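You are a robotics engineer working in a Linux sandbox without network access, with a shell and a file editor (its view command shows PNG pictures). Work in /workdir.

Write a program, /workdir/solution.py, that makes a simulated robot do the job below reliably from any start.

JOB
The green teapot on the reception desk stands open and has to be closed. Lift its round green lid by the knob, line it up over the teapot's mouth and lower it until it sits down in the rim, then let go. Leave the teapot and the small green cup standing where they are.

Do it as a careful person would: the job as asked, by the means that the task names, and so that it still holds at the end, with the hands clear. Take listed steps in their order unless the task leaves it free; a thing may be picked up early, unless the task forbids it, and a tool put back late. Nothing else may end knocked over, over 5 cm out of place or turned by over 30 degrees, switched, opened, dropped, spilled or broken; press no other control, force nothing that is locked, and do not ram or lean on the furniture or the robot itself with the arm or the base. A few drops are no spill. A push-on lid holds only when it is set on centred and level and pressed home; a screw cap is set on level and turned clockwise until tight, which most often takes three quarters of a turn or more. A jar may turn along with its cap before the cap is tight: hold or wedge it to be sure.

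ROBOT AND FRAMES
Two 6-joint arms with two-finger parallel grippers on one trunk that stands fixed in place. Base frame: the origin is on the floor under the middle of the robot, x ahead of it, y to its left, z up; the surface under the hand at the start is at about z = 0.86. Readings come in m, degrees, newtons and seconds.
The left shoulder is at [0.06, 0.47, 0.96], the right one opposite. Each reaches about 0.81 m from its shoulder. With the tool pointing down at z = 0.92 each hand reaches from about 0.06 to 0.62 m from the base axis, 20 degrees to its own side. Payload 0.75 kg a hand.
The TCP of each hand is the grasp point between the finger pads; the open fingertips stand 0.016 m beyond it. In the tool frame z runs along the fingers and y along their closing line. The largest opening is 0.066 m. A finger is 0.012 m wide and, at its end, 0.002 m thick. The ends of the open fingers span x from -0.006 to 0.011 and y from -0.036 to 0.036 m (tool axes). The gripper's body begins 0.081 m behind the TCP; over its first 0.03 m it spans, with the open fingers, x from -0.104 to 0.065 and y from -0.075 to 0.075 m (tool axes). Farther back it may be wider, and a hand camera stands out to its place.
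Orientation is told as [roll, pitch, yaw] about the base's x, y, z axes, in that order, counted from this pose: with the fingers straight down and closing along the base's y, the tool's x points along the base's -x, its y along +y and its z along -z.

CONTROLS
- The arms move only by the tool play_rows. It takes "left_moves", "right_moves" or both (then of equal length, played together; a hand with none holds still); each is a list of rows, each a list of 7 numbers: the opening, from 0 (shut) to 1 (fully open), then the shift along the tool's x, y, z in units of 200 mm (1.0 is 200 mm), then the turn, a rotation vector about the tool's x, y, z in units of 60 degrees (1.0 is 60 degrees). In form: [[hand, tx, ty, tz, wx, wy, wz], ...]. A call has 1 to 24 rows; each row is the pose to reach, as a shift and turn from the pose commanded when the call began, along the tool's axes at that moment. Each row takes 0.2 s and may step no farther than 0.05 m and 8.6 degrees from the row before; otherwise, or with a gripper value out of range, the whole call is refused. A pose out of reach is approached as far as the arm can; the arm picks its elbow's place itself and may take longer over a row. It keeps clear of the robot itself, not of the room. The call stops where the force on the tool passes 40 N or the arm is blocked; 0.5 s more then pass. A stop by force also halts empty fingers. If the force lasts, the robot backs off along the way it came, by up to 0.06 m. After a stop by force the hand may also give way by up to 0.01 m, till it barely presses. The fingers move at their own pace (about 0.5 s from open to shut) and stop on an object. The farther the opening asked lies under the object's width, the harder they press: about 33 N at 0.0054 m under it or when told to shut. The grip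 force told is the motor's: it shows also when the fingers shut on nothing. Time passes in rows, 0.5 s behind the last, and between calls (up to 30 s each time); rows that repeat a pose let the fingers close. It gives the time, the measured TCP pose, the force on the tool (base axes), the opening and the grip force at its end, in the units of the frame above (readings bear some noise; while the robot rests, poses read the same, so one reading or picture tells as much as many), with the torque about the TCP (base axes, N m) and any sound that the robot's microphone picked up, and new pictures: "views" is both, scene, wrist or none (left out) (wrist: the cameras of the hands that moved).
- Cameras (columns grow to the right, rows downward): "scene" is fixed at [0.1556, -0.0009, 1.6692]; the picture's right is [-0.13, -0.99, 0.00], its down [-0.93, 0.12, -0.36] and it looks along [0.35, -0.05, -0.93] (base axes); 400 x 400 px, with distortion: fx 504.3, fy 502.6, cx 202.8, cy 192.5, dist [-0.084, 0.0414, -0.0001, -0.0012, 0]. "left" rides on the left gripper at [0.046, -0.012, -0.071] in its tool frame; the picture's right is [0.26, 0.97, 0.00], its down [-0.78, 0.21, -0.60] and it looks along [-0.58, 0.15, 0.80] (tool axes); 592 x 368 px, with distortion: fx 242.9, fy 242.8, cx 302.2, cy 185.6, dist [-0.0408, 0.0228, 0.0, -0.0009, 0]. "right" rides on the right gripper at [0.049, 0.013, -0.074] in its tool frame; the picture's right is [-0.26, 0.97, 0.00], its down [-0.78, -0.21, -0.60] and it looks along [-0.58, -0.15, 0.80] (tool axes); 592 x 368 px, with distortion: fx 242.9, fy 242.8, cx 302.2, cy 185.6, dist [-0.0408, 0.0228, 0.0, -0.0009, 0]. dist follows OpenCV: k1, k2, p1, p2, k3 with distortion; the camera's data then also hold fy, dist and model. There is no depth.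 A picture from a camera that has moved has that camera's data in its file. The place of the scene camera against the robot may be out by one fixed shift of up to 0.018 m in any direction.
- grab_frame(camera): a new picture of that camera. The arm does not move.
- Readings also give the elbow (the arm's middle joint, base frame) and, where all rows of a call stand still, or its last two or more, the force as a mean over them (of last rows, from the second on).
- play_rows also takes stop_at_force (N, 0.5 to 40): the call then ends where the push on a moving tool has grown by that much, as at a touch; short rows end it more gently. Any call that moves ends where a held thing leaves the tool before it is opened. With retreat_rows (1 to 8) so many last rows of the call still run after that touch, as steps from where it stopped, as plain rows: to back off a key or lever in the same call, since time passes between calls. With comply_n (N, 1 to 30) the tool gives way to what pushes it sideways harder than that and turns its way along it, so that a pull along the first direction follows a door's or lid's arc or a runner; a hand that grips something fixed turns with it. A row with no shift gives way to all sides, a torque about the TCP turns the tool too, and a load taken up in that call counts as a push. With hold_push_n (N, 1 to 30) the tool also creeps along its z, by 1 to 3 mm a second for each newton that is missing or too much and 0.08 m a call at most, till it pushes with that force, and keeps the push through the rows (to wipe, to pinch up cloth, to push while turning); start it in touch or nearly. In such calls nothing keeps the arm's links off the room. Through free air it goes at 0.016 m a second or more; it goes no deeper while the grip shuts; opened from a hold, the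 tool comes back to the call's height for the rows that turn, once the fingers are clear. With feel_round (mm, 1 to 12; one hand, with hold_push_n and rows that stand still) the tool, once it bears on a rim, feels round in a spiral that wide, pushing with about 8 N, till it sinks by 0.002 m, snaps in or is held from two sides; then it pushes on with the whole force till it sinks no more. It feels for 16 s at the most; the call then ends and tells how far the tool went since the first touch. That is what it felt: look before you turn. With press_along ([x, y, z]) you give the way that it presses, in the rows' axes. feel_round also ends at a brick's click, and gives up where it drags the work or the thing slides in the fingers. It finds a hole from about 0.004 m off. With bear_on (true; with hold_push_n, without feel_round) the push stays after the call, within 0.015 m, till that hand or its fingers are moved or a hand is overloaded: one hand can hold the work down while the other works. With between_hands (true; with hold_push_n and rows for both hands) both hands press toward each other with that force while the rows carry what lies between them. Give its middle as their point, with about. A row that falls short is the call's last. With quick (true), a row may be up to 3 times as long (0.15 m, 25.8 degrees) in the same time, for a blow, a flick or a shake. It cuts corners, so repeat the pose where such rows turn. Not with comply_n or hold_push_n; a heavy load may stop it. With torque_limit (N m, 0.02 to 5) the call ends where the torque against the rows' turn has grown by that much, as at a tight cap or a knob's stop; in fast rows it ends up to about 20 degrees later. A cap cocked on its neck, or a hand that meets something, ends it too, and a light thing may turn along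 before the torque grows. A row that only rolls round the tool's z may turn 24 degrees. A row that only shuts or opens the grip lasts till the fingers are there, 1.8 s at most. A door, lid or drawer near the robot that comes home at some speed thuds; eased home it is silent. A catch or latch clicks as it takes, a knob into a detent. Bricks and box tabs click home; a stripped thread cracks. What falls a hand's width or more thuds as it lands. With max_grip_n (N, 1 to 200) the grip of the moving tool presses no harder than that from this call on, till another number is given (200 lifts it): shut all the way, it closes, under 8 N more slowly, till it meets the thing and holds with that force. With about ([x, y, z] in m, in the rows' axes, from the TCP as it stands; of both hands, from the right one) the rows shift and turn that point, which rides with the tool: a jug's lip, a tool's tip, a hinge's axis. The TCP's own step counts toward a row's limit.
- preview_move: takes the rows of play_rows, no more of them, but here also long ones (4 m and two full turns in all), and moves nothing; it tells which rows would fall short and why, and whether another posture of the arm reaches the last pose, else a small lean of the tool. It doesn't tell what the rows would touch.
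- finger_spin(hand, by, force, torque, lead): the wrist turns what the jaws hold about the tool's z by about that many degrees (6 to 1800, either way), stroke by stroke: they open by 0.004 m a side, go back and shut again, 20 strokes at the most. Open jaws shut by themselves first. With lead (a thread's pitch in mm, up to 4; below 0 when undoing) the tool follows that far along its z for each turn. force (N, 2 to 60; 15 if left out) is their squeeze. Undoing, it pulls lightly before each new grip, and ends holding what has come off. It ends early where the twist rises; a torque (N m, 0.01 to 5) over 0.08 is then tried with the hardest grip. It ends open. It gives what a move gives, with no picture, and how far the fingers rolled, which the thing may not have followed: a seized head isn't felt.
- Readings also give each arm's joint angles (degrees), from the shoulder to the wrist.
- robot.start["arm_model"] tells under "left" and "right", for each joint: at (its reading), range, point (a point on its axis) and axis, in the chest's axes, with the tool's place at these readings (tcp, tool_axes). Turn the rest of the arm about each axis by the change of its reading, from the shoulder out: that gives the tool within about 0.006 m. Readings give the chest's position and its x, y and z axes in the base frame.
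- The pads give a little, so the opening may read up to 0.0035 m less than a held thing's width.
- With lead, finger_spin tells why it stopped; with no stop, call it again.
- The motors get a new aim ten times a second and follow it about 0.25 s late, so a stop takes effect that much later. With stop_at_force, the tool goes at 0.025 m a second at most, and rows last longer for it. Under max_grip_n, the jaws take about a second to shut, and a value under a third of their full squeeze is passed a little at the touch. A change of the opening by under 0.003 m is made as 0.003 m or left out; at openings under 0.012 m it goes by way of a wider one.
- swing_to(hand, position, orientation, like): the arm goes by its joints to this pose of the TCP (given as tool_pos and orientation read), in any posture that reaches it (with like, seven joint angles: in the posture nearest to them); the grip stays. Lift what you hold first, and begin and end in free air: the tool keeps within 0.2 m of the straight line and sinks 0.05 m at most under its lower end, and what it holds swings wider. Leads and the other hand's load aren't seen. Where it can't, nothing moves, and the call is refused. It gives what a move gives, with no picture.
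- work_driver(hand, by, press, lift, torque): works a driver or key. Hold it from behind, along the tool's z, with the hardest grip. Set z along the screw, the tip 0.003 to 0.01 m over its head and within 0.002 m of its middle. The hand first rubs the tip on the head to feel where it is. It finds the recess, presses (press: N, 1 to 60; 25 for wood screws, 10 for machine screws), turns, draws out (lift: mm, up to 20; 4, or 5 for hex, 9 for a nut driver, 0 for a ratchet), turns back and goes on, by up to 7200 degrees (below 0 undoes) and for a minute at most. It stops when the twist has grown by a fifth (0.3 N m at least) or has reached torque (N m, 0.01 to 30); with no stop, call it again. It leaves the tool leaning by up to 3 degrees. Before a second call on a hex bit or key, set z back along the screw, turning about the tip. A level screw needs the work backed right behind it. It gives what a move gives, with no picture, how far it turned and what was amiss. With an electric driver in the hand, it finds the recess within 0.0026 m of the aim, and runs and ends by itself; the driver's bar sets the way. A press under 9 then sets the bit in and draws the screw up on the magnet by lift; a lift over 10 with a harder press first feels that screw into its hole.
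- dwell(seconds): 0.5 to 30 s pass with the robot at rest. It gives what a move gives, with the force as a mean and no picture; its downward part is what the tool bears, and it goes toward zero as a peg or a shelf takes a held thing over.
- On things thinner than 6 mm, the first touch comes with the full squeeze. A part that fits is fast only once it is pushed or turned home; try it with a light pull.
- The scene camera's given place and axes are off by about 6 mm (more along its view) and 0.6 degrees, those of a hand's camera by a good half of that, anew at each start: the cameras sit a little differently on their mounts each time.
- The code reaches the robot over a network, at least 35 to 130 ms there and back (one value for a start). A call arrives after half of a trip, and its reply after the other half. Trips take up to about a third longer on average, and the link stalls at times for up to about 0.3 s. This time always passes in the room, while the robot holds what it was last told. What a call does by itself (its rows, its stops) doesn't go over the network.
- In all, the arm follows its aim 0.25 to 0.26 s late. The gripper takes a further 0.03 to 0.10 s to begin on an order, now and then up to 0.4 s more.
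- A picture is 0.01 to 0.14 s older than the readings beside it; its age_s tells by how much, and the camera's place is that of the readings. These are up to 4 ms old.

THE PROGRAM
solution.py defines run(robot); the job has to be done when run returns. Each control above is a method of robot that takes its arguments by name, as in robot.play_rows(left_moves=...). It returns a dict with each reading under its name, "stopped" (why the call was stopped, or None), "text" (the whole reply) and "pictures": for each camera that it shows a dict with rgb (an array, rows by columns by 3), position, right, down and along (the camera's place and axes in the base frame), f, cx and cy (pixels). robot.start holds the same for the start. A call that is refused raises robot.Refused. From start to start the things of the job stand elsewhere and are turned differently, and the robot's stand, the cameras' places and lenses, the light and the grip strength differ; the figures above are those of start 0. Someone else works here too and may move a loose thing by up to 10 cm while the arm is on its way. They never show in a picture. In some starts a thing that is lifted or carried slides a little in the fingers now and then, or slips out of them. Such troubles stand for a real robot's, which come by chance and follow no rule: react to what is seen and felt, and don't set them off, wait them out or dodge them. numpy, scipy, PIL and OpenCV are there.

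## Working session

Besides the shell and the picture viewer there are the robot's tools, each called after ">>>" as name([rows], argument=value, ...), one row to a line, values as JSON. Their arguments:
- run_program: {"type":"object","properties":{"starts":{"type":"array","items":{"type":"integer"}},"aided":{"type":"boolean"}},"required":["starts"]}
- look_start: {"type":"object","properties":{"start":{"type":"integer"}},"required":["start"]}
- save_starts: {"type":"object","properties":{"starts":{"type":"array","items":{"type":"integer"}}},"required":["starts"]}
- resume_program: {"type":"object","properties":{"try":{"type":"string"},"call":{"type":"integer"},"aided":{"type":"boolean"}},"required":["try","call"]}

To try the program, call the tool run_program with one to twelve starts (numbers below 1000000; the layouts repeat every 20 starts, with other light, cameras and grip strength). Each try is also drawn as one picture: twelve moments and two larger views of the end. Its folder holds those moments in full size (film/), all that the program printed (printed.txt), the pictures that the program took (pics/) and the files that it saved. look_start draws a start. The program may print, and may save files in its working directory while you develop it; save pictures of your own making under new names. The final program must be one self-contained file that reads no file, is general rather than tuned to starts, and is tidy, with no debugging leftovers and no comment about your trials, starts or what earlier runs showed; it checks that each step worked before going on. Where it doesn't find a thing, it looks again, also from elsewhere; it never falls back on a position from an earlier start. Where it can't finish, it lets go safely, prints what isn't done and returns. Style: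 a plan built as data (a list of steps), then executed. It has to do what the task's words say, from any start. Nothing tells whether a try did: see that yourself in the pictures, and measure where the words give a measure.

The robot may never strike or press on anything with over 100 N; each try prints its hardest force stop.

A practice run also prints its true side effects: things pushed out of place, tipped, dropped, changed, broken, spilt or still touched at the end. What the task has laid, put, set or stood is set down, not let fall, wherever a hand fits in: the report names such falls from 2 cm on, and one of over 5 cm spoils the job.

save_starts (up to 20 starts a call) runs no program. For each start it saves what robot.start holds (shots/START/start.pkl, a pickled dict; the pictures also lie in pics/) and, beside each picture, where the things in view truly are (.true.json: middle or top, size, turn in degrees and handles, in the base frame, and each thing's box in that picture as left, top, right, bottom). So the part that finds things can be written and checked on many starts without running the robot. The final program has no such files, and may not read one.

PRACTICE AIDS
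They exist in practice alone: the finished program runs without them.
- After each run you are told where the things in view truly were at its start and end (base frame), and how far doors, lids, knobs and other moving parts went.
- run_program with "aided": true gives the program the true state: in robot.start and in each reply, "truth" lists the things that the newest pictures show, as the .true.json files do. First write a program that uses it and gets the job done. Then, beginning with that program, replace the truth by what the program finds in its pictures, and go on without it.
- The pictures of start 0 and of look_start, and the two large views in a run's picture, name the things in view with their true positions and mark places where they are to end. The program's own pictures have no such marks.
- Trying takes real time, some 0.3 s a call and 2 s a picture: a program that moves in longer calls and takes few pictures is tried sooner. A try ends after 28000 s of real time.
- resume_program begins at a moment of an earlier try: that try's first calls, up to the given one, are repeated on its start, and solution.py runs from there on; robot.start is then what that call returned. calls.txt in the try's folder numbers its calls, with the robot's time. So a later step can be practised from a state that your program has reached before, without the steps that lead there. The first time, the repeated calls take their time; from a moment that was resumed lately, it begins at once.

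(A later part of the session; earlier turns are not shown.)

```bash
cd /workdir && ls && wc -l src/*.py && cat build.sh && cat src/d_job.py
```

```text
__pycache__
build.sh
dev
pics
runs
shots
solution.py
src
src_before_flip
start0
  389 src/a_vision.py
  177 src/b_arm.py
  144 src/c_plan.py
  492 src/d_job.py
 1202 total
#!/bin/bash
cd /workdir; cat src/a_vision.py src/b_arm.py src/c_plan.py src/d_job.py > dev/sol.py; cat dev/sol.py "$@" > solution.py; python3 -m py_compile solution.py


# ---------------------------------------------------------------- the job

class Job:
    """What is known of the desk, and the steps; each raises Trouble if it did not work."""

    def __init__(self, robot):
        self.robot = robot
        readings = dict(robot.start)
        self.arms = [Arm(robot, side, readings) for side in ("left", "right")]
        self.camera_at, self.mount_error = {}, {}
        for arm in self.arms:
            picture = Picture(robot.start["pictures"][arm.side])
            self.camera_at[arm] = (picture.position - arm.pose.position) @ arm.pose.axes
            self.mount_error[arm] = camera_mount_error(picture, *arm.pose)
        self.scene_shift = np.zeros(3)  # from the scene camera's frame to that of the arms
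        self.pot = self.lid = self.things = self.spots = None
        self.leg = self.picked_at = None
        self.seen_pot = self.seen_lid = None  # as the watching hand sees them
        self.misreads = []  # from the knob as the carrier reads it to the knob as the watcher sees it
        self.doubted = False  # the hand did not see the lid as the survey had it
        self.closed = False

    @property
    def grip_point(self):
        return top_edge(self.lid)[0] if is_overturned(self.lid) else knob_of(self.lid)

    @property
    def seat(self):
        return self.pot + UP * SEATED_KNOB

    @property
    def carrier(self):
        return self.leg.arm

    @property
    def watcher(self):
        return self.other(self.carrier)

    @property
    def holding(self):
        return self.leg is not None and 0.005 < self.carrier.width < KNOB_WIDTH + 0.004

    def other(self, arm):
        return self.arms[1 - self.arms.index(arm)]

    # ------------------------------------------------------------ looking

    def scene(self):
        return Picture(self.robot.grab_frame(camera="scene")["pictures"]["scene"], self.scene_shift)

    def view(self, arm):
        data = self.robot.grab_frame(camera=arm.side)["pictures"][arm.side]
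        if self.mount_error[arm] is None and arm.opening == 1.0:
            self.mount_error[arm] = camera_mount_error(Picture(data), *arm.pose)
        error = self.mount_error[arm]
        return Picture(data, 0.0 if error is None else arm.pose.axes @ error)

    def desk_views(self):
        """Pictures of the desk: from the scene camera, then from each hand, turned this way and that."""
        yield self.scene()
        yield self.scene()
        for arm in reversed(self.arms):
            for heading in (30, 55, 5, 80, -20):
                arm.move(Pose(arm.rest.position, tool_axes(heading * arm.inward, 12)))
                yield self.view(arm)
            arm.move(arm.rest)

    def face(self, arm, place, aside=0):
        """Puts the hand's camera where it sees a place from the side, from a little over the pot's rim."""
        rim, other = place + UP * RIM_HEIGHT, self.other(arm).pose
        swept = np.vstack([hand_balls(shifted(other, UP * dz)) for dz in (0.0, -0.025, -0.05)])
        options = []
        for distance, swing, tilt in product((0.22, 0.24, 0.26, 0.30), range(-30, 31, 10), (28, 35)):
            heading = arm.heading_to(rim) + swing
            axes = tool_axes(heading + 6 * arm.inward, tilt)
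            pose = Pose(rim - distance * tool_axes(heading, 71)[:, 2] - axes @ self.camera_at[arm], axes)
            room = min(clearance(pose, self.things) + 0.01, clearance(pose, swept, np.tile(HAND_BALLS[:, 3], 3)))
            merit = min(arm.ease(pose) / 20, room / 0.045, 1.0)
            options.append((merit - 2 * distance - 0.001 * (abs(swing - aside) + tilt), merit, pose))
        _, merit, pose = max(options, key=merit_of)
        if merit < 0.35:
            raise Trouble(f"the {arm.side} hand has no room to look from the side")
        arm.move(pose, within=0.008)

    def lid_on_pot(self, picture):
        """From a side view of the pot: the lid that lies on it (or None), and whether it sits in the rim."""
        pot = find_near(picture, CLOSED_POT, self.pot, spread=0.045, zoom=0.14)
        lid = find_on_pot(picture, pot.foot + pot.axis * SEATED_FOOT, pot.axis)
        knob = picture.project(knob_of(lid)).reshape(1, 1, 2)
        if pot.match < 0.2 or lid.match < 0.4 or picture.sample(picture.green, knob).item() < 0.5:
            return None, False
        belly = pot.foot + pot.axis * POT.waist
        astray = lid.foot - lid.axis * (SEATED_FOOT - POT.waist) - belly  # a seated lid's axis meets the belly's middle
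        seated = np.linalg.norm(np.cross(astray, unit(belly - picture.position))) < 0.0058
        return lid._replace(foot=lid.foot - belly + self.pot + UP * POT.waist), seated

    # ------------------------------------------------------------ steps: survey

    def retire(self, arm):
        if np.linalg.norm(arm.pose.position - arm.rest.position) > 0.03:
            risen = Pose(at_height(arm.pose.position, CARRY_Z), arm.pose.axes)
            if arm.pose.position[2] < CARRY_Z - 0.01 and arm.ease(risen) > 0:
                arm.move(risen)
            arm.move(arm.rest)

    def clear_hands(self):
        for arm in self.arms:
            self.retire(arm)

    def find_pot(self):
        for picture in self.desk_views():
            fit = max(find_on_desk(picture, POT, open_mouth=True), find_on_desk(picture, CLOSED_POT), key=match_of)
            if fit.match > 0.35:
                self.pot = standing(picture, POT, fit)
                return
        raise Trouble("the teapot is not to be seen")

    def side_views(self, place):
        """Pictures of a place from each hand that has room to look."""
        self.things, _ = map_desk(self.scene(), self.pot, place)
        pictures = []
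        for arm in self.arms:
            with suppress(Trouble):
                self.face(arm, place)
                pictures.append(self.view(arm))
            self.retire(arm)
        if not pictures:
            raise Trouble("neither hand has room to look from the side")
        return pictures

    def find_lid(self):
        for count, picture in enumerate(self.desk_views()):
            fit = find_on_desk(picture, LID)
            if fit.match < 0.7:
                fit = max(fit, find_on_desk(picture, LID, overturned=True), key=match_of)
            if fit.match > 0.5:
                self.lid = Fit(standing(picture, LID, fit), UP, fit.match)
                if is_overturned(fit) or self.doubted:
                    self.see_how_lid_lies()
                return
            if count == 1 and self.find_lid_on_pot():
                return
        raise Trouble("the lid is not to be seen")

    def see_how_lid_lies(self):
        """From above it doesn't show which way an overturned lid leans; from the side it does."""
        place, fits = self.lid.foot, []
        middle = place + UP * LID.radius * np.sin(OVERTURNED_TILT)
        for picture in self.side_views(place):
            fits += [find_near(picture, LID, place, UP, 0.045, 0.15), find_overturned(picture, middle, 0.045, 0.15)]
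        lid = max(fits, key=match_of)
        if is_overturned(lid):
            self.lid = lid._replace(foot=middle - lid.axis * LID.waist)

    def find_lid_on_pot(self):
        sightings = [self.lid_on_pot(picture) for picture in self.side_views(self.pot)]
        self.closed = all(seated for _, seated in sightings)
        lids = [lid for lid, _ in sightings if lid]
        if lids:
            self.lid = max(lids, key=match_of)
        return bool(lids)

    def plan_leg(self, carriers, lid):
        if is_overturned(lid):
            self.leg = choose_turning_leg(carriers, lid, self.things, self.spots)
        else:
            self.leg = choose_leg(carriers, self.arms, knob_of(lid), self.seat, self.things, self.spots)

    def choose_way(self):
        self.things, self.spots = map_desk(self.scene(), self.pot, self.lid.foot)
        self.plan_leg(self.arms, self.lid)

    # ------------------------------------------------------------ steps: taking the lid

    def sight_lid(self, spread):
        """Measures the lid from the carrying hand, and moves the map of the desk along with it."""
        picture, (foot, axis, _) = self.view(self.carrier), self.lid
        if is_on_pot(self.grip_point):
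            fit = find_near(picture, KNOB, foot, axis, spread, zoom=0.12, lean=0.3)
        else:
            fit = find_near(picture, LID, foot, axis, spread, zoom=4 * spread)
        moved = fit.foot - self.lid.foot
        if fit.match < 0.33 or np.linalg.norm(moved) > 1.3 * spread:
            raise Trouble("the lid is not where it was")
        self.lid = fit
        if np.linalg.norm((self.scene_shift + moved)[:2]) < 0.05:
            for places in (self.scene_shift, self.pot, self.things, self.spots):
                places += moved * [1, 1, 0]

    def grip_axes(self):
        """The planned axes of the tool, set square to a leaning knob where the arm can do that."""
        square = turn_onto(UP, self.lid.axis) @ self.leg.pick_axes
        if is_overturned(self.lid) or fitness(self.carrier, approach(self.grip_point, square), self.things) <= 0:
            return self.leg.pick_axes
        return square

    def look_at_lid(self):
        pose = pinching(self.grip_point, self.grip_axes(), STANDOFFS[0])
        self.carrier.move(Pose(at_height(pose.position, max(CARRY_Z, pose.position[2])), pose.axes))
        self.carrier.move(pose, pace=0.02, within=0.008)
        height, self.doubted = self.lid.foot[2], True
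        self.sight_lid(0.04)
        self.doubted = False
        self.plan_leg([self.carrier], self.lid._replace(foot=at_height(self.lid.foot, height)))

    def reach_lid(self):
        arm = self.carrier
        for standoff, spread in zip(STANDOFFS[1:-1], (0.02, 0.012)):
            axes = self.grip_axes()
            arm.move(pinching(self.grip_point, axes, standoff), pace=0.015, within=0.004)
            self.sight_lid(spread)
        for _ in range(6):
            arm.move(pinching(self.grip_point, axes), pace=0.006)
            self.sight_lid(0.01)
            off = (self.grip_point - arm.pose.position) @ arm.pose.axes - PINCH
            if np.all(np.abs(off) < (0.0016, 0.0025, 0.002)):
                return
        if np.abs(off).max() > 0.0035:
            raise Trouble("the fingers did not come to their place")

    def check_hold(self):
        if not self.holding:
            raise Trouble("the lid is not in the fingers")

    def held_lid(self):
        """The lid as the carrying hand sees it, and how far its knob is from its place between the pads."""
        self.check_hold()
        position, axes = self.carrier.pose
        pinch, axis = position + axes @ PINCH, axes @ self.picked_at.axes.T @ self.lid.axis
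        lid = find_near(self.view(self.carrier), LID, pinch - axis * (KNOB_HEIGHT + 0.003), axis,
                        spread=0.011, zoom=0.04, lean=4.0, reach=10)
        return lid, knob_of(lid) - pinch

    def grip_lid(self):
        self.carrier.grip(0.0)
        self.picked_at = self.carrier.pose
        self.check_hold()

    def try_grip(self):
        arm = self.carrier
        arm.move(shifted(arm.pose, UP * 0.015), pace=0.008, within=0.004)
        lid, off = self.held_lid()
        aside, _, outward = off @ arm.pose.axes
        if lid.match < 0.25 or max(abs(aside), outward) > 0.0045 or angle_between(lid.axis, self.lid.axis) > 15:
            raise Trouble("the lid hangs badly in the fingers")

    def lift_lid(self):
        arm, aside = self.carrier, sidestep(self.grip_point, self.things)
        if aside.any():
            self.picked_at = shifted(self.picked_at, aside)
            arm.move(shifted(self.picked_at, UP * 0.015), pace=0.01)
        arm.move(carrying(arm, at_height(self.grip_point + aside, CARRY_Z), self.leg.pick_axes),
                 pace=0.02, within=0.008)
        self.check_hold()

    def check_knob(self):
        lid, off = self.held_lid()
        if lid.match > 0.3 and off[2] < -0.006:
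            raise Trouble("the lid has slid in the fingers")

    def carry_lid(self):
        arm, goal = self.carrier, self.pot if self.leg.spot is None else self.leg.spot
        arm.move(carrying(arm, at_height(goal, CARRY_Z), self.leg.drop_axes), pace=0.02, within=0.005)
        self.check_hold()

    # ------------------------------------------------------------ steps: closing the pot

    def watch_mouth(self):
        for aside in (0, 25, -25):
            self.face(self.watcher, self.pot, aside)
            self.seen_pot = find_near(self.view(self.watcher), POT, self.pot, spread=0.05, zoom=0.16, open_mouth=True)
            if self.seen_pot.match > 0.35:
                return
        raise Trouble("the teapot's mouth is not where it was")

    @property
    def lean(self):
        return angle_between(self.seen_lid.axis, self.seen_pot.axis)

    def steer_lid(self, shift, level=False, pace=0.008, within=None):
        """Shifts the held lid; with `level`, also turns it level about its brim's middle as far as the arm can."""
        arm = self.carrier
        position, axes = arm.pose
        stem = UP * (KNOB_HEIGHT - SKIRT_HEIGHT)
        brim = position + axes @ PINCH - stem
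        levelling = level * rotvec_of(turn_onto(self.seen_lid.axis, self.seen_pot.axis))
        for share in (1.0, 0.6, 0.3, 0.0):
            turned = turn(share * levelling)
            target = carrying(arm, brim + shift + turned @ stem, turned @ axes)
            if arm.ease(target) > 2:
                break
        arm.move(target, pace, within)
        self.check_hold()

    def measure_lid(self):
        """Where the held lid is over the rim; its range from the watcher is a mean over the last looks."""
        picture, pose, pot = self.view(self.watcher), self.carrier.pose, self.seen_pot
        again = fit_shape(picture, POT, pot.foot, pot.axis, lean=0.05, keep_range=True)
        if again.match < 0.2 or np.linalg.norm(again.foot - pot.foot) > 0.005:
            raise Trouble("the teapot has moved")
        read = pot.foot + turn_onto(UP, pot.axis) @ (pose.position + pose.axes @ PINCH - pot.foot)
        axis, misread = (self.seen_lid.axis, np.mean(self.misreads[-4:], axis=0)) if self.misreads else (pot.axis, 0)
        lid = Fit(read + misread - axis * KNOB_HEIGHT, axis, 0.0)
        if self.misreads and lid_over_rim(lid, pot)[2] < SKIRT_HEIGHT + 0.004:
            lid = fit_shape(picture, DOME, lid.foot, axis, lean=0.5, reach=4, keep_range=True)
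        else:
            spread = 0.012 if self.misreads else 0.035
            lid = find_near(picture, LID, lid.foot, axis, spread, zoom=3 * spread, lean=3.0)
            self.misreads.append(knob_of(lid) - read)
            sight = unit(lid.foot - picture.position)
            excess = (self.misreads[-1] - np.mean(self.misreads[-4:], axis=0)) @ sight
            lid = lid._replace(foot=lid.foot - excess * sight)
        if lid.match < 0.2:
            raise Trouble("the lid is not to be seen over the mouth")
        self.seen_lid = lid
        return lid_over_rim(lid, pot)

    def line_up(self):
        self.misreads = []
        for count in range(8):
            off = self.measure_lid() - UP * (HOVER + SKIRT_HEIGHT)
            if np.linalg.norm(off[:2]) < 0.004 and off[2] < 0.008 and self.lean < 1.5 + 0.8 * count:
                return
            self.steer_lid(-off, level=True, within=0.003)
            if np.linalg.norm(off) > 0.02 or self.lean > 5:
                self.misreads = []
        raise Trouble("the lid does not come level over the mouth")

    def sink(self, aim):
        """Lowers the lid at `aim` from the rim's middle; tells whether it came down into the rim."""
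        off = lid_over_rim(self.seen_lid, self.seen_pot)
        for count, gap in enumerate((0.026, 0.008, 0.007, 0.007, 0.007)):
            self.steer_lid(aim + UP * (SKIRT_HEIGHT + gap) - off, level=count == 1 and self.lean > 3.5, pace=0.006)
            off = self.measure_lid()
            if count and np.linalg.norm((off - aim)[:2]) < 0.0015:
                break
        held_up = 0.0
        while off[2] > 0.001 and held_up < 0.005:
            before, step = off[2], np.clip(off[2], 0.0025, 0.005)
            self.steer_lid((aim - off) * [1, 1, 0] * (before > SKIRT_HEIGHT + 0.002) - UP * step, pace=0.002)
            off = self.measure_lid()
            held_up = max(held_up + step - (before - off[2]), 0.0) * (off[2] < SKIRT_HEIGHT + 0.004)
        return off[2] < 0.003 and self.lean < 6

    def seat_lid(self):
        away = unit((self.seen_pot.foot - self.watcher.pose.position) * [1, 1, 0])
        for aside in (0.0, -0.0035, 0.0035):
            with suppress(Trouble):
                if self.sink(aside * away):
                    return
            self.steer_lid(UP * HOVER, within=0.005)
            self.watch_mouth()
            self.line_up()
        raise Trouble("the lid does not go down into the rim")

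    def let_go(self):
        arm = self.carrier
        arm.grip(1.0)
        if arm.width < 0.05:
            raise Trouble("the fingers did not open")
        self.back_off()

    def back_off(self):
        arm = self.carrier
        for rise, back in ((0.015, 0.01), (0.03, 0.07)):
            target = shifted(arm.pose, UP * rise - back * arm.pose.axes[:, 2])
            if arm.ease(target) > 0:
                arm.move(target, pace=0.012)

    def check_closed(self):
        _, seated = self.lid_on_pot(self.view(self.watcher))
        self.retire(self.watcher)
        self.face(self.carrier, self.pot)
        self.closed = self.lid_on_pot(self.view(self.carrier))[1] and seated
        if not self.closed:
            raise Trouble("the lid does not sit level in the rim")

    # ------------------------------------------------------------ steps: the lid back onto the desk

    def come_down(self):
        pose = self.carrier.pose
        low = self.picked_at.position[2] + 0.018
        if pose.position[2] > low + 0.005:
            self.carrier.move(Pose(at_height(pose.position, low), pose.axes), pace=0.015)
        self.check_hold()

    def set_down(self):
        """Lowers the held lid in small steps until it sinks no more."""
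        arm, held_up = self.carrier, 0.0
        while held_up < 0.006:
            before = arm.pose.position[2]
            arm.move(shifted(arm.pose, -UP * 0.004), pace=0.002)
            sunk = before - arm.pose.position[2]
            held_up = held_up + 0.004 - sunk if sunk < 0.0025 else 0.0

    def let_tip(self):
        """Opens the fingers, so that the lid leans on the lower one, and draws that from under it."""
        arm = self.carrier
        arm.grip(1.0)
        arm.move(shifted(arm.pose, -0.06 * arm.pose.axes[:, 2] * [1, 1, 0.2]), pace=0.008)

    def take_back(self):
        """Takes the held lid back to just over the place from which it rose."""
        arm = self.carrier
        if np.linalg.norm((arm.pose.position - self.picked_at.position)[:2]) > 0.02:
            for position, axes in (arm.pose, self.picked_at):
                arm.move(carrying(arm, at_height(position + axes @ PINCH, CARRY_Z), axes), pace=0.02, within=0.006)
        self.come_down()

    def free_hand(self):
        """After a trouble: puts down what is held, and gets the open hand out of the way."""
        if self.leg is None:
            return
        with suppress(Trouble):
            self.retire(self.watcher)
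        for step in (self.take_back, self.set_down):
            with suppress(Trouble):
                self.check_hold()
                step()
        if self.carrier.opening < 1.0:
            self.let_go()
        elif np.linalg.norm(self.carrier.pose.position - self.grip_point) < 0.08:
            self.back_off()


# ---------------------------------------------------------------- the plan

Step = namedtuple("Step", "name action")
ROUNDS = 10

SURVEY = [Step("clear the view", Job.clear_hands),
          Step("find the teapot", Job.find_pot),
          Step("find the lid", Job.find_lid)]
TAKE = [Step("choose the arm and its way", Job.choose_way),
        Step("look at the lid from near", Job.look_at_lid),
        Step("bring the fingers to the lid", Job.reach_lid),
        Step("grip the lid", Job.grip_lid)]
CARRY = [Step("try the grip on the knob", Job.try_grip),
         Step("lift the lid by its knob", Job.lift_lid),
         Step("keep hold of the knob", Job.check_knob),
         Step("carry the lid", Job.carry_lid)]
CLOSE = [*CARRY,
         Step("watch the mouth with the other hand", Job.watch_mouth),
         Step("line the lid up over the mouth", Job.line_up),
         Step("lower the lid into the rim", Job.seat_lid),
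         Step("let go", Job.let_go),
         Step("check that the lid sits in the rim", Job.check_closed),
         Step("take the hands away", Job.clear_hands)]
PASS_ON = [*CARRY,
           Step("bring the lid down to a bare spot", Job.come_down),
           Step("set the lid down for a new grip", Job.set_down),
           Step("let go", Job.let_go)]
TURN_OVER = [Step("lift the overturned lid by its edge", Job.lift_lid),
             Step("turn its knob upward over a bare spot", Job.carry_lid),
             Step("bring the lid down", Job.come_down),
             Step("set its edge on the desk", Job.set_down),
             Step("let it tip onto its foot", Job.let_tip)]
RECOVER = [Step("free the hand", Job.free_hand),
           Step("take the hands away", Job.clear_hands)]


def onward_steps(job):
    if is_overturned(job.lid):
        return TURN_OVER
    return CLOSE if job.leg.spot is None else PASS_ON


def execute(job, steps):
    """Takes the steps in their order; tells whether all of them worked."""
    for step in steps:
        try:
            step.action(job)
        except Trouble as trouble:
            print(f"Could not {step.name}: {trouble}.")
            return False
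    return True


def run(robot):
    job = Job(robot)
    for _ in range(ROUNDS):
        worked = execute(job, SURVEY)
        if worked and not job.closed:
            worked = execute(job, TAKE) and execute(job, onward_steps(job))
        if not worked:
            execute(job, RECOVER)
        if job.closed:
            print("The lid sits in the teapot's rim.")
            return
    print("Not done: the lid is not seen to sit in the teapot's rim.")
```

```bash
cd /workdir && cat src/c_plan.py src/b_arm.py
```

```text
# ---------------------------------------------------------------- choosing the way

# The open hand as balls: x, y, z (tool axes) and radius, in mm.
HAND_BALLS = np.array([(3, -36, 8, 9), (3, 36, 8, 9), (2, -42, -20, 15), (2, 42, -20, 15),
                       (0, -50, -55, 22), (0, 50, -55, 22), (0, -50, -100, 30), (0, 50, -100, 30),
                       (0, 0, -105, 35), (48, -12, -72, 20), (48, 12, -72, 20), (-78, 0, -95, 35),
                       (-45, 0, -120, 25), (0, 0, -150, 40), (0, 0, -200, 40)]) / 1000
STANDOFFS = (0.11, 0.055, 0.02, 0.0)  # the hand looks at the knob from these distances
HOVER = 0.032  # the lid's foot travels this far over the rim
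SEATED_KNOB = SEATED_FOOT + KNOB_HEIGHT
CARRY_Z = DESK_Z + RIM_HEIGHT + HOVER + KNOB_HEIGHT

# One carry of the lid, with the tool's axes at both ends: to a bare `spot` of the desk, or onto the pot (None).
Leg = namedtuple("Leg", "merit arm pick_axes drop_axes spot")
FAIR_MERIT, LEAST_MERIT = 0.05, -0.15
merit_of = itemgetter(0)


def at_height(point, z):
    return np.append(point[:2], z)


def is_on_pot(knob):
    return knob[2] > DESK_Z + RIM_HEIGHT


def pinching(knob, axes, standoff=0.0):
    """The tool's pose with the knob between the pads, or `standoff` short of that with the lid in view."""
    position = knob - axes @ PINCH + 0.1 * standoff * UP
    if is_on_pot(knob):  # against the green of the pot, the knob shows only from the side
        return Pose(position - standoff * axes @ CAMERA_TO_PINCH, axes)
    dip = turn([0.0, 3.5 * max(standoff - 0.02, 0.0), 0.0])
    return Pose(position - standoff * axes[:, 2], axes @ dip)


def carrying(arm, knob, axes):
    """The pose that holds the knob there; at the end of the arm's reach, the fingers lean on a little."""
    poses = []
    for lean in np.radians([0, 2, 4]):
        poses.append(pinching(knob, axes @ turn([0.0, -lean, 0.0])))
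        if arm.ease(poses[-1]) > 11:
            break
    return max(poses, key=arm.ease)


def hand_balls(pose):
    return HAND_BALLS[:, :3] @ pose.axes.T + pose.position


def clearance(pose, points, radii=0.0):
    gaps = cdist(hand_balls(pose), points) - HAND_BALLS[:, 3:] - radii
    return gaps.min(initial=1.0)


def sidestep(point, things):
    """The least level shift after which the lid, held at this point, can rise past everything."""
    shifts = np.vstack([ring(radius, count=24) for radius in np.arange(0, 0.07, 0.008)])
    room = cdist((point + shifts)[:, :2], things[things[:, 2] > point[2] - 0.015, :2]).min(axis=1, initial=1.0)
    return shifts[np.minimum(room, LID.radius + 0.014).argmax()]


def way_up(point, things):
    foot = point + sidestep(point, things)
    return np.linspace(foot, at_height(foot, CARRY_Z), 4)[1:]


def approach(knob, axes):
    return [pinching(knob, axes, standoff) for standoff in STANDOFFS]


def fitness(arm, poses, things):
    """The merit, from 0 (just) to 1: how well the arm reaches these poses and keeps clear of the things."""
    merit = min(1.0, (min(arm.ease(pose) for pose in poses) - 8) / 28)
    if merit <= LEAST_MERIT:
        return merit
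    return min(merit, (min(clearance(pose, things) for pose in poses) - 0.006) / 0.025)


def best_axes(arm, point, tilt, things, roll=0):
    """The merit and the tool's axes of the best heading to come at a point."""
    options, column = [], way_up(point, things)
    for swing in range(-70, 71, 10):
        heading = arm.heading_to(point) + swing
        axes = tool_axes(heading, tilt) @ turn(np.radians([0, 0, roll]))
        merit = fitness(arm, approach(point, axes) + [carrying(arm, at, axes) for at in column], things)
        options.append((merit - 0.1 * (heading / 90) ** 2 - 0.1 * (swing / 70) ** 2, axes))
    return max(options, key=merit_of)


def best_leg(arm, knob, goal, things, spot=None):
    """The best way for this arm to take the knob to the goal; upright fingers are preferred."""
    legs = []
    for tilt in range(51 if is_on_pot(knob) else 21, 62, 5):
        merit, drop_axes = best_axes(arm, goal, tilt, things)
        pick_merit, pick_axes = best_axes(arm, knob, tilt, things) if merit > LEAST_MERIT else (merit, None)
        merit = min(merit, pick_merit)
        legs.append(Leg(merit - max(merit, 0) * tilt / 150, arm, pick_axes, drop_axes, spot))
    return max(legs, key=merit_of)


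def choose_leg(carriers, arms, knob, seat, things, spots):
    """Straight onto the pot if one of the carriers can; else to a spot from where one of the arms goes on."""
    best = max((best_leg(arm, knob, seat, things) for arm in carriers), key=merit_of)
    if best.merit < FAIR_MERIT:
        for spot in sorted(spots, key=lambda spot: max(np.linalg.norm(spot - arm.shoulder) for arm in arms))[:16]:
            rest = spot + UP * KNOB_HEIGHT
            onward = max(best_leg(arm, rest, seat, things).merit for arm in arms)
            if onward > max(best.merit, 1.5 * FAIR_MERIT):
                leg = max((best_leg(arm, knob, rest, things, spot) for arm in carriers), key=merit_of)
                best = max(best, leg._replace(merit=min(leg.merit, onward)), key=merit_of)
    if best.merit <= LEAST_MERIT:
        raise Trouble("there is no clear way to the lid and on to the pot")
    return best


def best_edge_grip(arm, lid, side, things):
    """The merit and the tool's axes of the best pinch on the lid's top edge, its outside toward `side` of y."""
    edge, outside = top_edge(lid)
    options, column = [], way_up(edge, things)
    for swing, tilt in product(range(-80, 81, 20), range(-15, 56, 10)):
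        fingers = tool_axes(arm.heading_to(edge) + swing, tilt)[:, 2]
        across = unit(np.cross(side * outside, fingers))
        axes = np.column_stack([across, np.cross(fingers, across), fingers])
        merit = fitness(arm, approach(edge, axes) + [pinching(at, axes) for at in column], things)
        options.append((min(merit, 1 - 2 * abs(outside @ fingers)) - abs(tilt) / 1000, axes))
    return max(options, key=merit_of)


def choose_turning_leg(carriers, lid, things, spots):
    """The way to take an overturned lid by its edge and to hold it over a bare spot with its knob upward."""
    start, tall = way_up(top_edge(lid)[0], things)[0], things[things[:, 2] > DESK_Z + 0.08]
    spots = [spot for spot in spots if cdist(np.linspace(start, spot, 12)[:, :2], tall[:, :2]).min() > 0.05]
    best = Leg(LEAST_MERIT, None, None, None, None)
    for arm, side in product(carriers, (-1, 1)):
        pick_merit, pick_axes = best_edge_grip(arm, lid, side, things)
        for spot in sorted(spots, key=lambda spot: np.linalg.norm(spot - start) + spot[0])[:8]:
            if pick_merit > best.merit:
                merit, drop_axes = best_axes(arm, spot + UP * 0.06, 65, things, roll=90 * side)
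                best = max(best, Leg(min(merit, pick_merit), arm, pick_axes, drop_axes, spot), key=merit_of)
    if best.arm is None:
        raise Trouble("there is no clear way to turn the lid over")
    return best


# ---------------------------------------------------------------- moving

Pose = namedtuple("Pose", "position axes")
FINGERS_DOWN = np.diag([-1.0, 1.0, -1.0])
WRIST_TO_TOOL = np.array([[0.0, 0.0, 1.0], [0.0, 1.0, 0.0], [-1.0, 0.0, 0.0]])
PINCH = np.array([0.0035, 0.0, 0.0055])  # where the knob's middle lies between the pads (tool axes)
CAMERA_TO_PINCH = np.array([-0.49, 0.0, 0.87])
JOINT_GRAIN = np.radians([0.03, 0.05, 0.06, 0.2, 0.1, 0.2])  # smaller joint steps are left out


class Trouble(Exception):
    """A step did not work."""


class Stall(Trouble):
    """A force stop of an outstretched arm, where the joints' friction alone may read that high."""


def tool_axes(heading, tilt):
    """Fingers that close level and lean `tilt` degrees from straight down toward `heading`."""
    return Rotation.from_euler("yz", [-tilt, heading], degrees=True).as_matrix() @ FINGERS_DOWN


def shifted(pose, by):
    return Pose(pose.position + by, pose.axes)


class Arm:
    """One arm: its kinematics, and moves that take up the play of its soft joints."""

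    def __init__(self, robot, side, readings):
        self.robot, self.side, self.readings = robot, side, readings
        model = readings["arm_model"][side]
        points = np.array([model["point"][1], model["point"][3], model["point"][5], model["tcp"]])
        self.shoulder = points[0] + readings["chest position"]
        self.upper, self.fore, self.hand = np.linalg.norm(np.diff(points, axis=0), axis=1)
        self.inward = -np.sign(self.shoulder[1])  # the sign of a heading toward the robot's middle
        self.rest = Pose(np.array([0.25, -0.31 * self.inward, 1.12]), tool_axes(30 * self.inward, 15))
        self.opening = 1.0
        self.forget_play()

    @property
    def pose(self):
        turned = Rotation.from_euler("xyz", self.readings[self.side + "_orientation"], degrees=True)
        return Pose(np.array(self.readings[self.side + "_tool_pos"]), turned.as_matrix() @ FINGERS_DOWN)

    @property
    def width(self):
        return self.readings[self.side + "_gripper_width"]

    def heading_to(self, point):
        return np.degrees(np.arctan2(*(point - self.shoulder)[1::-1]))

    def joints(self, pose):
        """Waist, upper arm's rise, elbow's bend, forearm's roll, wrist's bend and roll, in radians."""
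        wrist = pose.position - self.hand * pose.axes[:, 2] - self.shoulder
        cosine = (wrist @ wrist - self.upper ** 2 - self.fore ** 2) / (2 * self.upper * self.fore)
        bend = np.arccos(np.clip(cosine, -1, 1))
        waist = np.arctan2(wrist[1], wrist[0])
        rise = (np.arctan2(wrist[2], np.hypot(*wrist[:2]))
                + np.arctan2(self.fore * np.sin(bend), self.upper + self.fore * np.cos(bend)))
        forearm = Rotation.from_euler("ZY", [waist, bend - rise]).as_matrix()
        m = forearm.T @ pose.axes @ WRIST_TO_TOOL.T
        return np.array([waist, rise, bend, np.arctan2(m[1, 0], -m[2, 0]),
                         np.arccos(np.clip(m[0, 0], -1, 1)), np.arctan2(m[0, 1], m[0, 2])])

    def pose_at(self, joints):
        waist, rise, bend = joints[:3]
        upper, forearm = Rotation.from_euler("ZY", [[waist, -rise], [waist, bend - rise]]).as_matrix()
        axes = forearm @ Rotation.from_euler("XYX", joints[3:]).as_matrix() @ WRIST_TO_TOOL
        return Pose(self.shoulder + self.upper * upper[:, 0] + self.fore * forearm[:, 0]
                    + self.hand * axes[:, 2], axes)

    def ease(self, pose):
        """Degrees left to the nearest joint limit, straight elbow or straight wrist."""
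        _, rise, bend, roll, wrist, spin = np.degrees(self.joints(pose))
        return min(2 * (rise - 10), bend - 14, 160 - bend, (150 - abs(roll)) / 2,
                   wrist - 12, 2 * (124 - wrist), (165 - abs(spin)) / 2)

    def play(self, joints):
        """How far each joint's aim has to go back before the joint follows; it grows with the load."""
        lever = self.upper * np.cos(joints[1]) + self.fore * np.cos(joints[1] - joints[2])
        return np.radians([0.3, 4.7 * max(lever, 0.2), 1.0, 0.1, 0.4, 0.1])

    def forget_play(self):
        """Takes the arm as hanging from its aim: all of the shoulder's play lies above."""
        play = self.play(self.joints(self.pose))
        self.slack_up = play * [0.5, 1.0, 0.5, 0.5, 0.5, 0.5]
        self.slack_down = play - self.slack_up

    def route(self, target, pace):
        """Joint angles row by row along the straight line, bridging what the arm can't pass."""
        start = self.pose
        shift, twist = target.position - start.position, rotvec_of(target.axes @ start.axes.T)
        count = int(max(np.linalg.norm(shift) / pace, np.degrees(np.linalg.norm(twist)) / 6)) + 1
        path = [self.joints(start)]
        for share in np.arange(1, count + 1) / count:
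            pose = Pose(start.position + share * shift, turn(share * twist) @ start.axes)
            if share == 1 or self.ease(pose) > 3:
                joints = self.joints(pose)
                gap = np.linalg.norm(pose.position - self.pose_at(path[-1]).position)
                rows = int(max(gap / pace, np.degrees(np.abs(joints - path[-1]).max()) / 12)) + 1
                path += list(np.linspace(path[-1], joints, rows + 1)[1:])
        return path[1:]

    def rows(self, aims):
        """The rows of play_rows that lead from the first of these joint aims through the others."""
        poses = [self.pose_at(aims[0])]
        for before, aim in zip(aims, aims[1:]):
            last, pose = poses[-1], self.pose_at(aim)
            count = int(max(np.linalg.norm(pose.position - last.position) / 0.044,
                            np.degrees(np.linalg.norm(rotvec_of(last.axes.T @ pose.axes))) / 7.2)) + 1
            poses += [self.pose_at(joints) for joints in np.linspace(before, aim, count + 1)[1:]]
        origin, axes = poses[0]
        return [[self.opening, *((pose.position - origin) @ axes / 0.2).tolist(),
                 *(np.degrees(rotvec_of(axes.T @ pose.axes)) / 60).tolist()] for pose in poses[1:]]

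    def follow(self, path):
        """Plays a joint path, leading each joint by its play, and learns the play from the result."""
        start = self.joints(self.pose)
        held, turned_at, way, lead, aims = start, start, np.zeros(6), np.zeros(6), [start]
        for joints in path:
            moves = np.abs(joints - held) > JOINT_GRAIN
            new_way = np.where(moves, np.sign(joints - held), way)
            turned_at, way = np.where(new_way != way, held, turned_at), new_way
            lead = (way > 0) * self.slack_up - (way < 0) * self.slack_down
            if len(aims) == 1:
                aims.append(held + lead)
            held = np.where(moves, joints, held)
            aims.append(held + lead)
        rows = self.rows(aims + aims[-1:])
        if len(rows) > 24:
            self.follow(path[:len(path) // 2])
            self.follow(path[len(path) // 2:])
            return
        self.send(rows)
        reached = self.joints(self.pose)
        usual, short = self.play(reached), (held - reached) * way
        moved = (reached - turned_at) * way > JOINT_GRAIN / 2
        play = self.slack_up + self.slack_down
        play = np.where(np.abs(lead) > play / 2, np.clip(play + 0.7 * short, 0.6 * usual, 1.3 * usual), play)
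        if np.abs(reached - start)[:3].max() > np.radians(15):
            play = usual
        ahead = np.where(moved, 0.0, 0.08 * usual)
        self.slack_up = np.where(way > 0, ahead, np.where(way < 0, play - ahead, np.minimum(self.slack_up, play)))
        self.slack_down = play - self.slack_up

    def send(self, rows, **options):
        try:
            reply = self.robot.play_rows(**{self.side + "_moves": rows}, **options)
        except self.robot.Refused as refusal:
            raise Trouble(f"a move of the {self.side} arm was refused: {refusal}") from refusal
        self.readings.update(reply)
        if reply["stopped"] or "out of reach" in reply["text"]:
            self.forget_play()
            why, outstretched = reply["stopped"] or "out of reach", self.joints(self.pose)[2] < np.radians(45)
            raise (Stall if outstretched and "force" in why else Trouble)(f"the {self.side} arm fell short: {why}")

    def move(self, target, pace=0.03, within=None):
        """Goes to the target, `pace` m a row; with `within`, corrects until it reads that near."""
        if self.ease(target) < 0:
            raise Trouble(f"the {self.side} arm can't reach {np.round(target.position, 3)}")
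        for count in range(5):
            try:
                self.follow(self.route(target, pace))
            except Stall:
                if count == 4:
                    raise
                continue
            if within is None or np.linalg.norm((self.pose.position - target.position) * [1, 1, 0.6]) < within:
                break

    def grip(self, opening, **options):
        self.opening = opening
        self.send([[opening, 0, 0, 0, 0, 0, 0]] * 3, **options)
```

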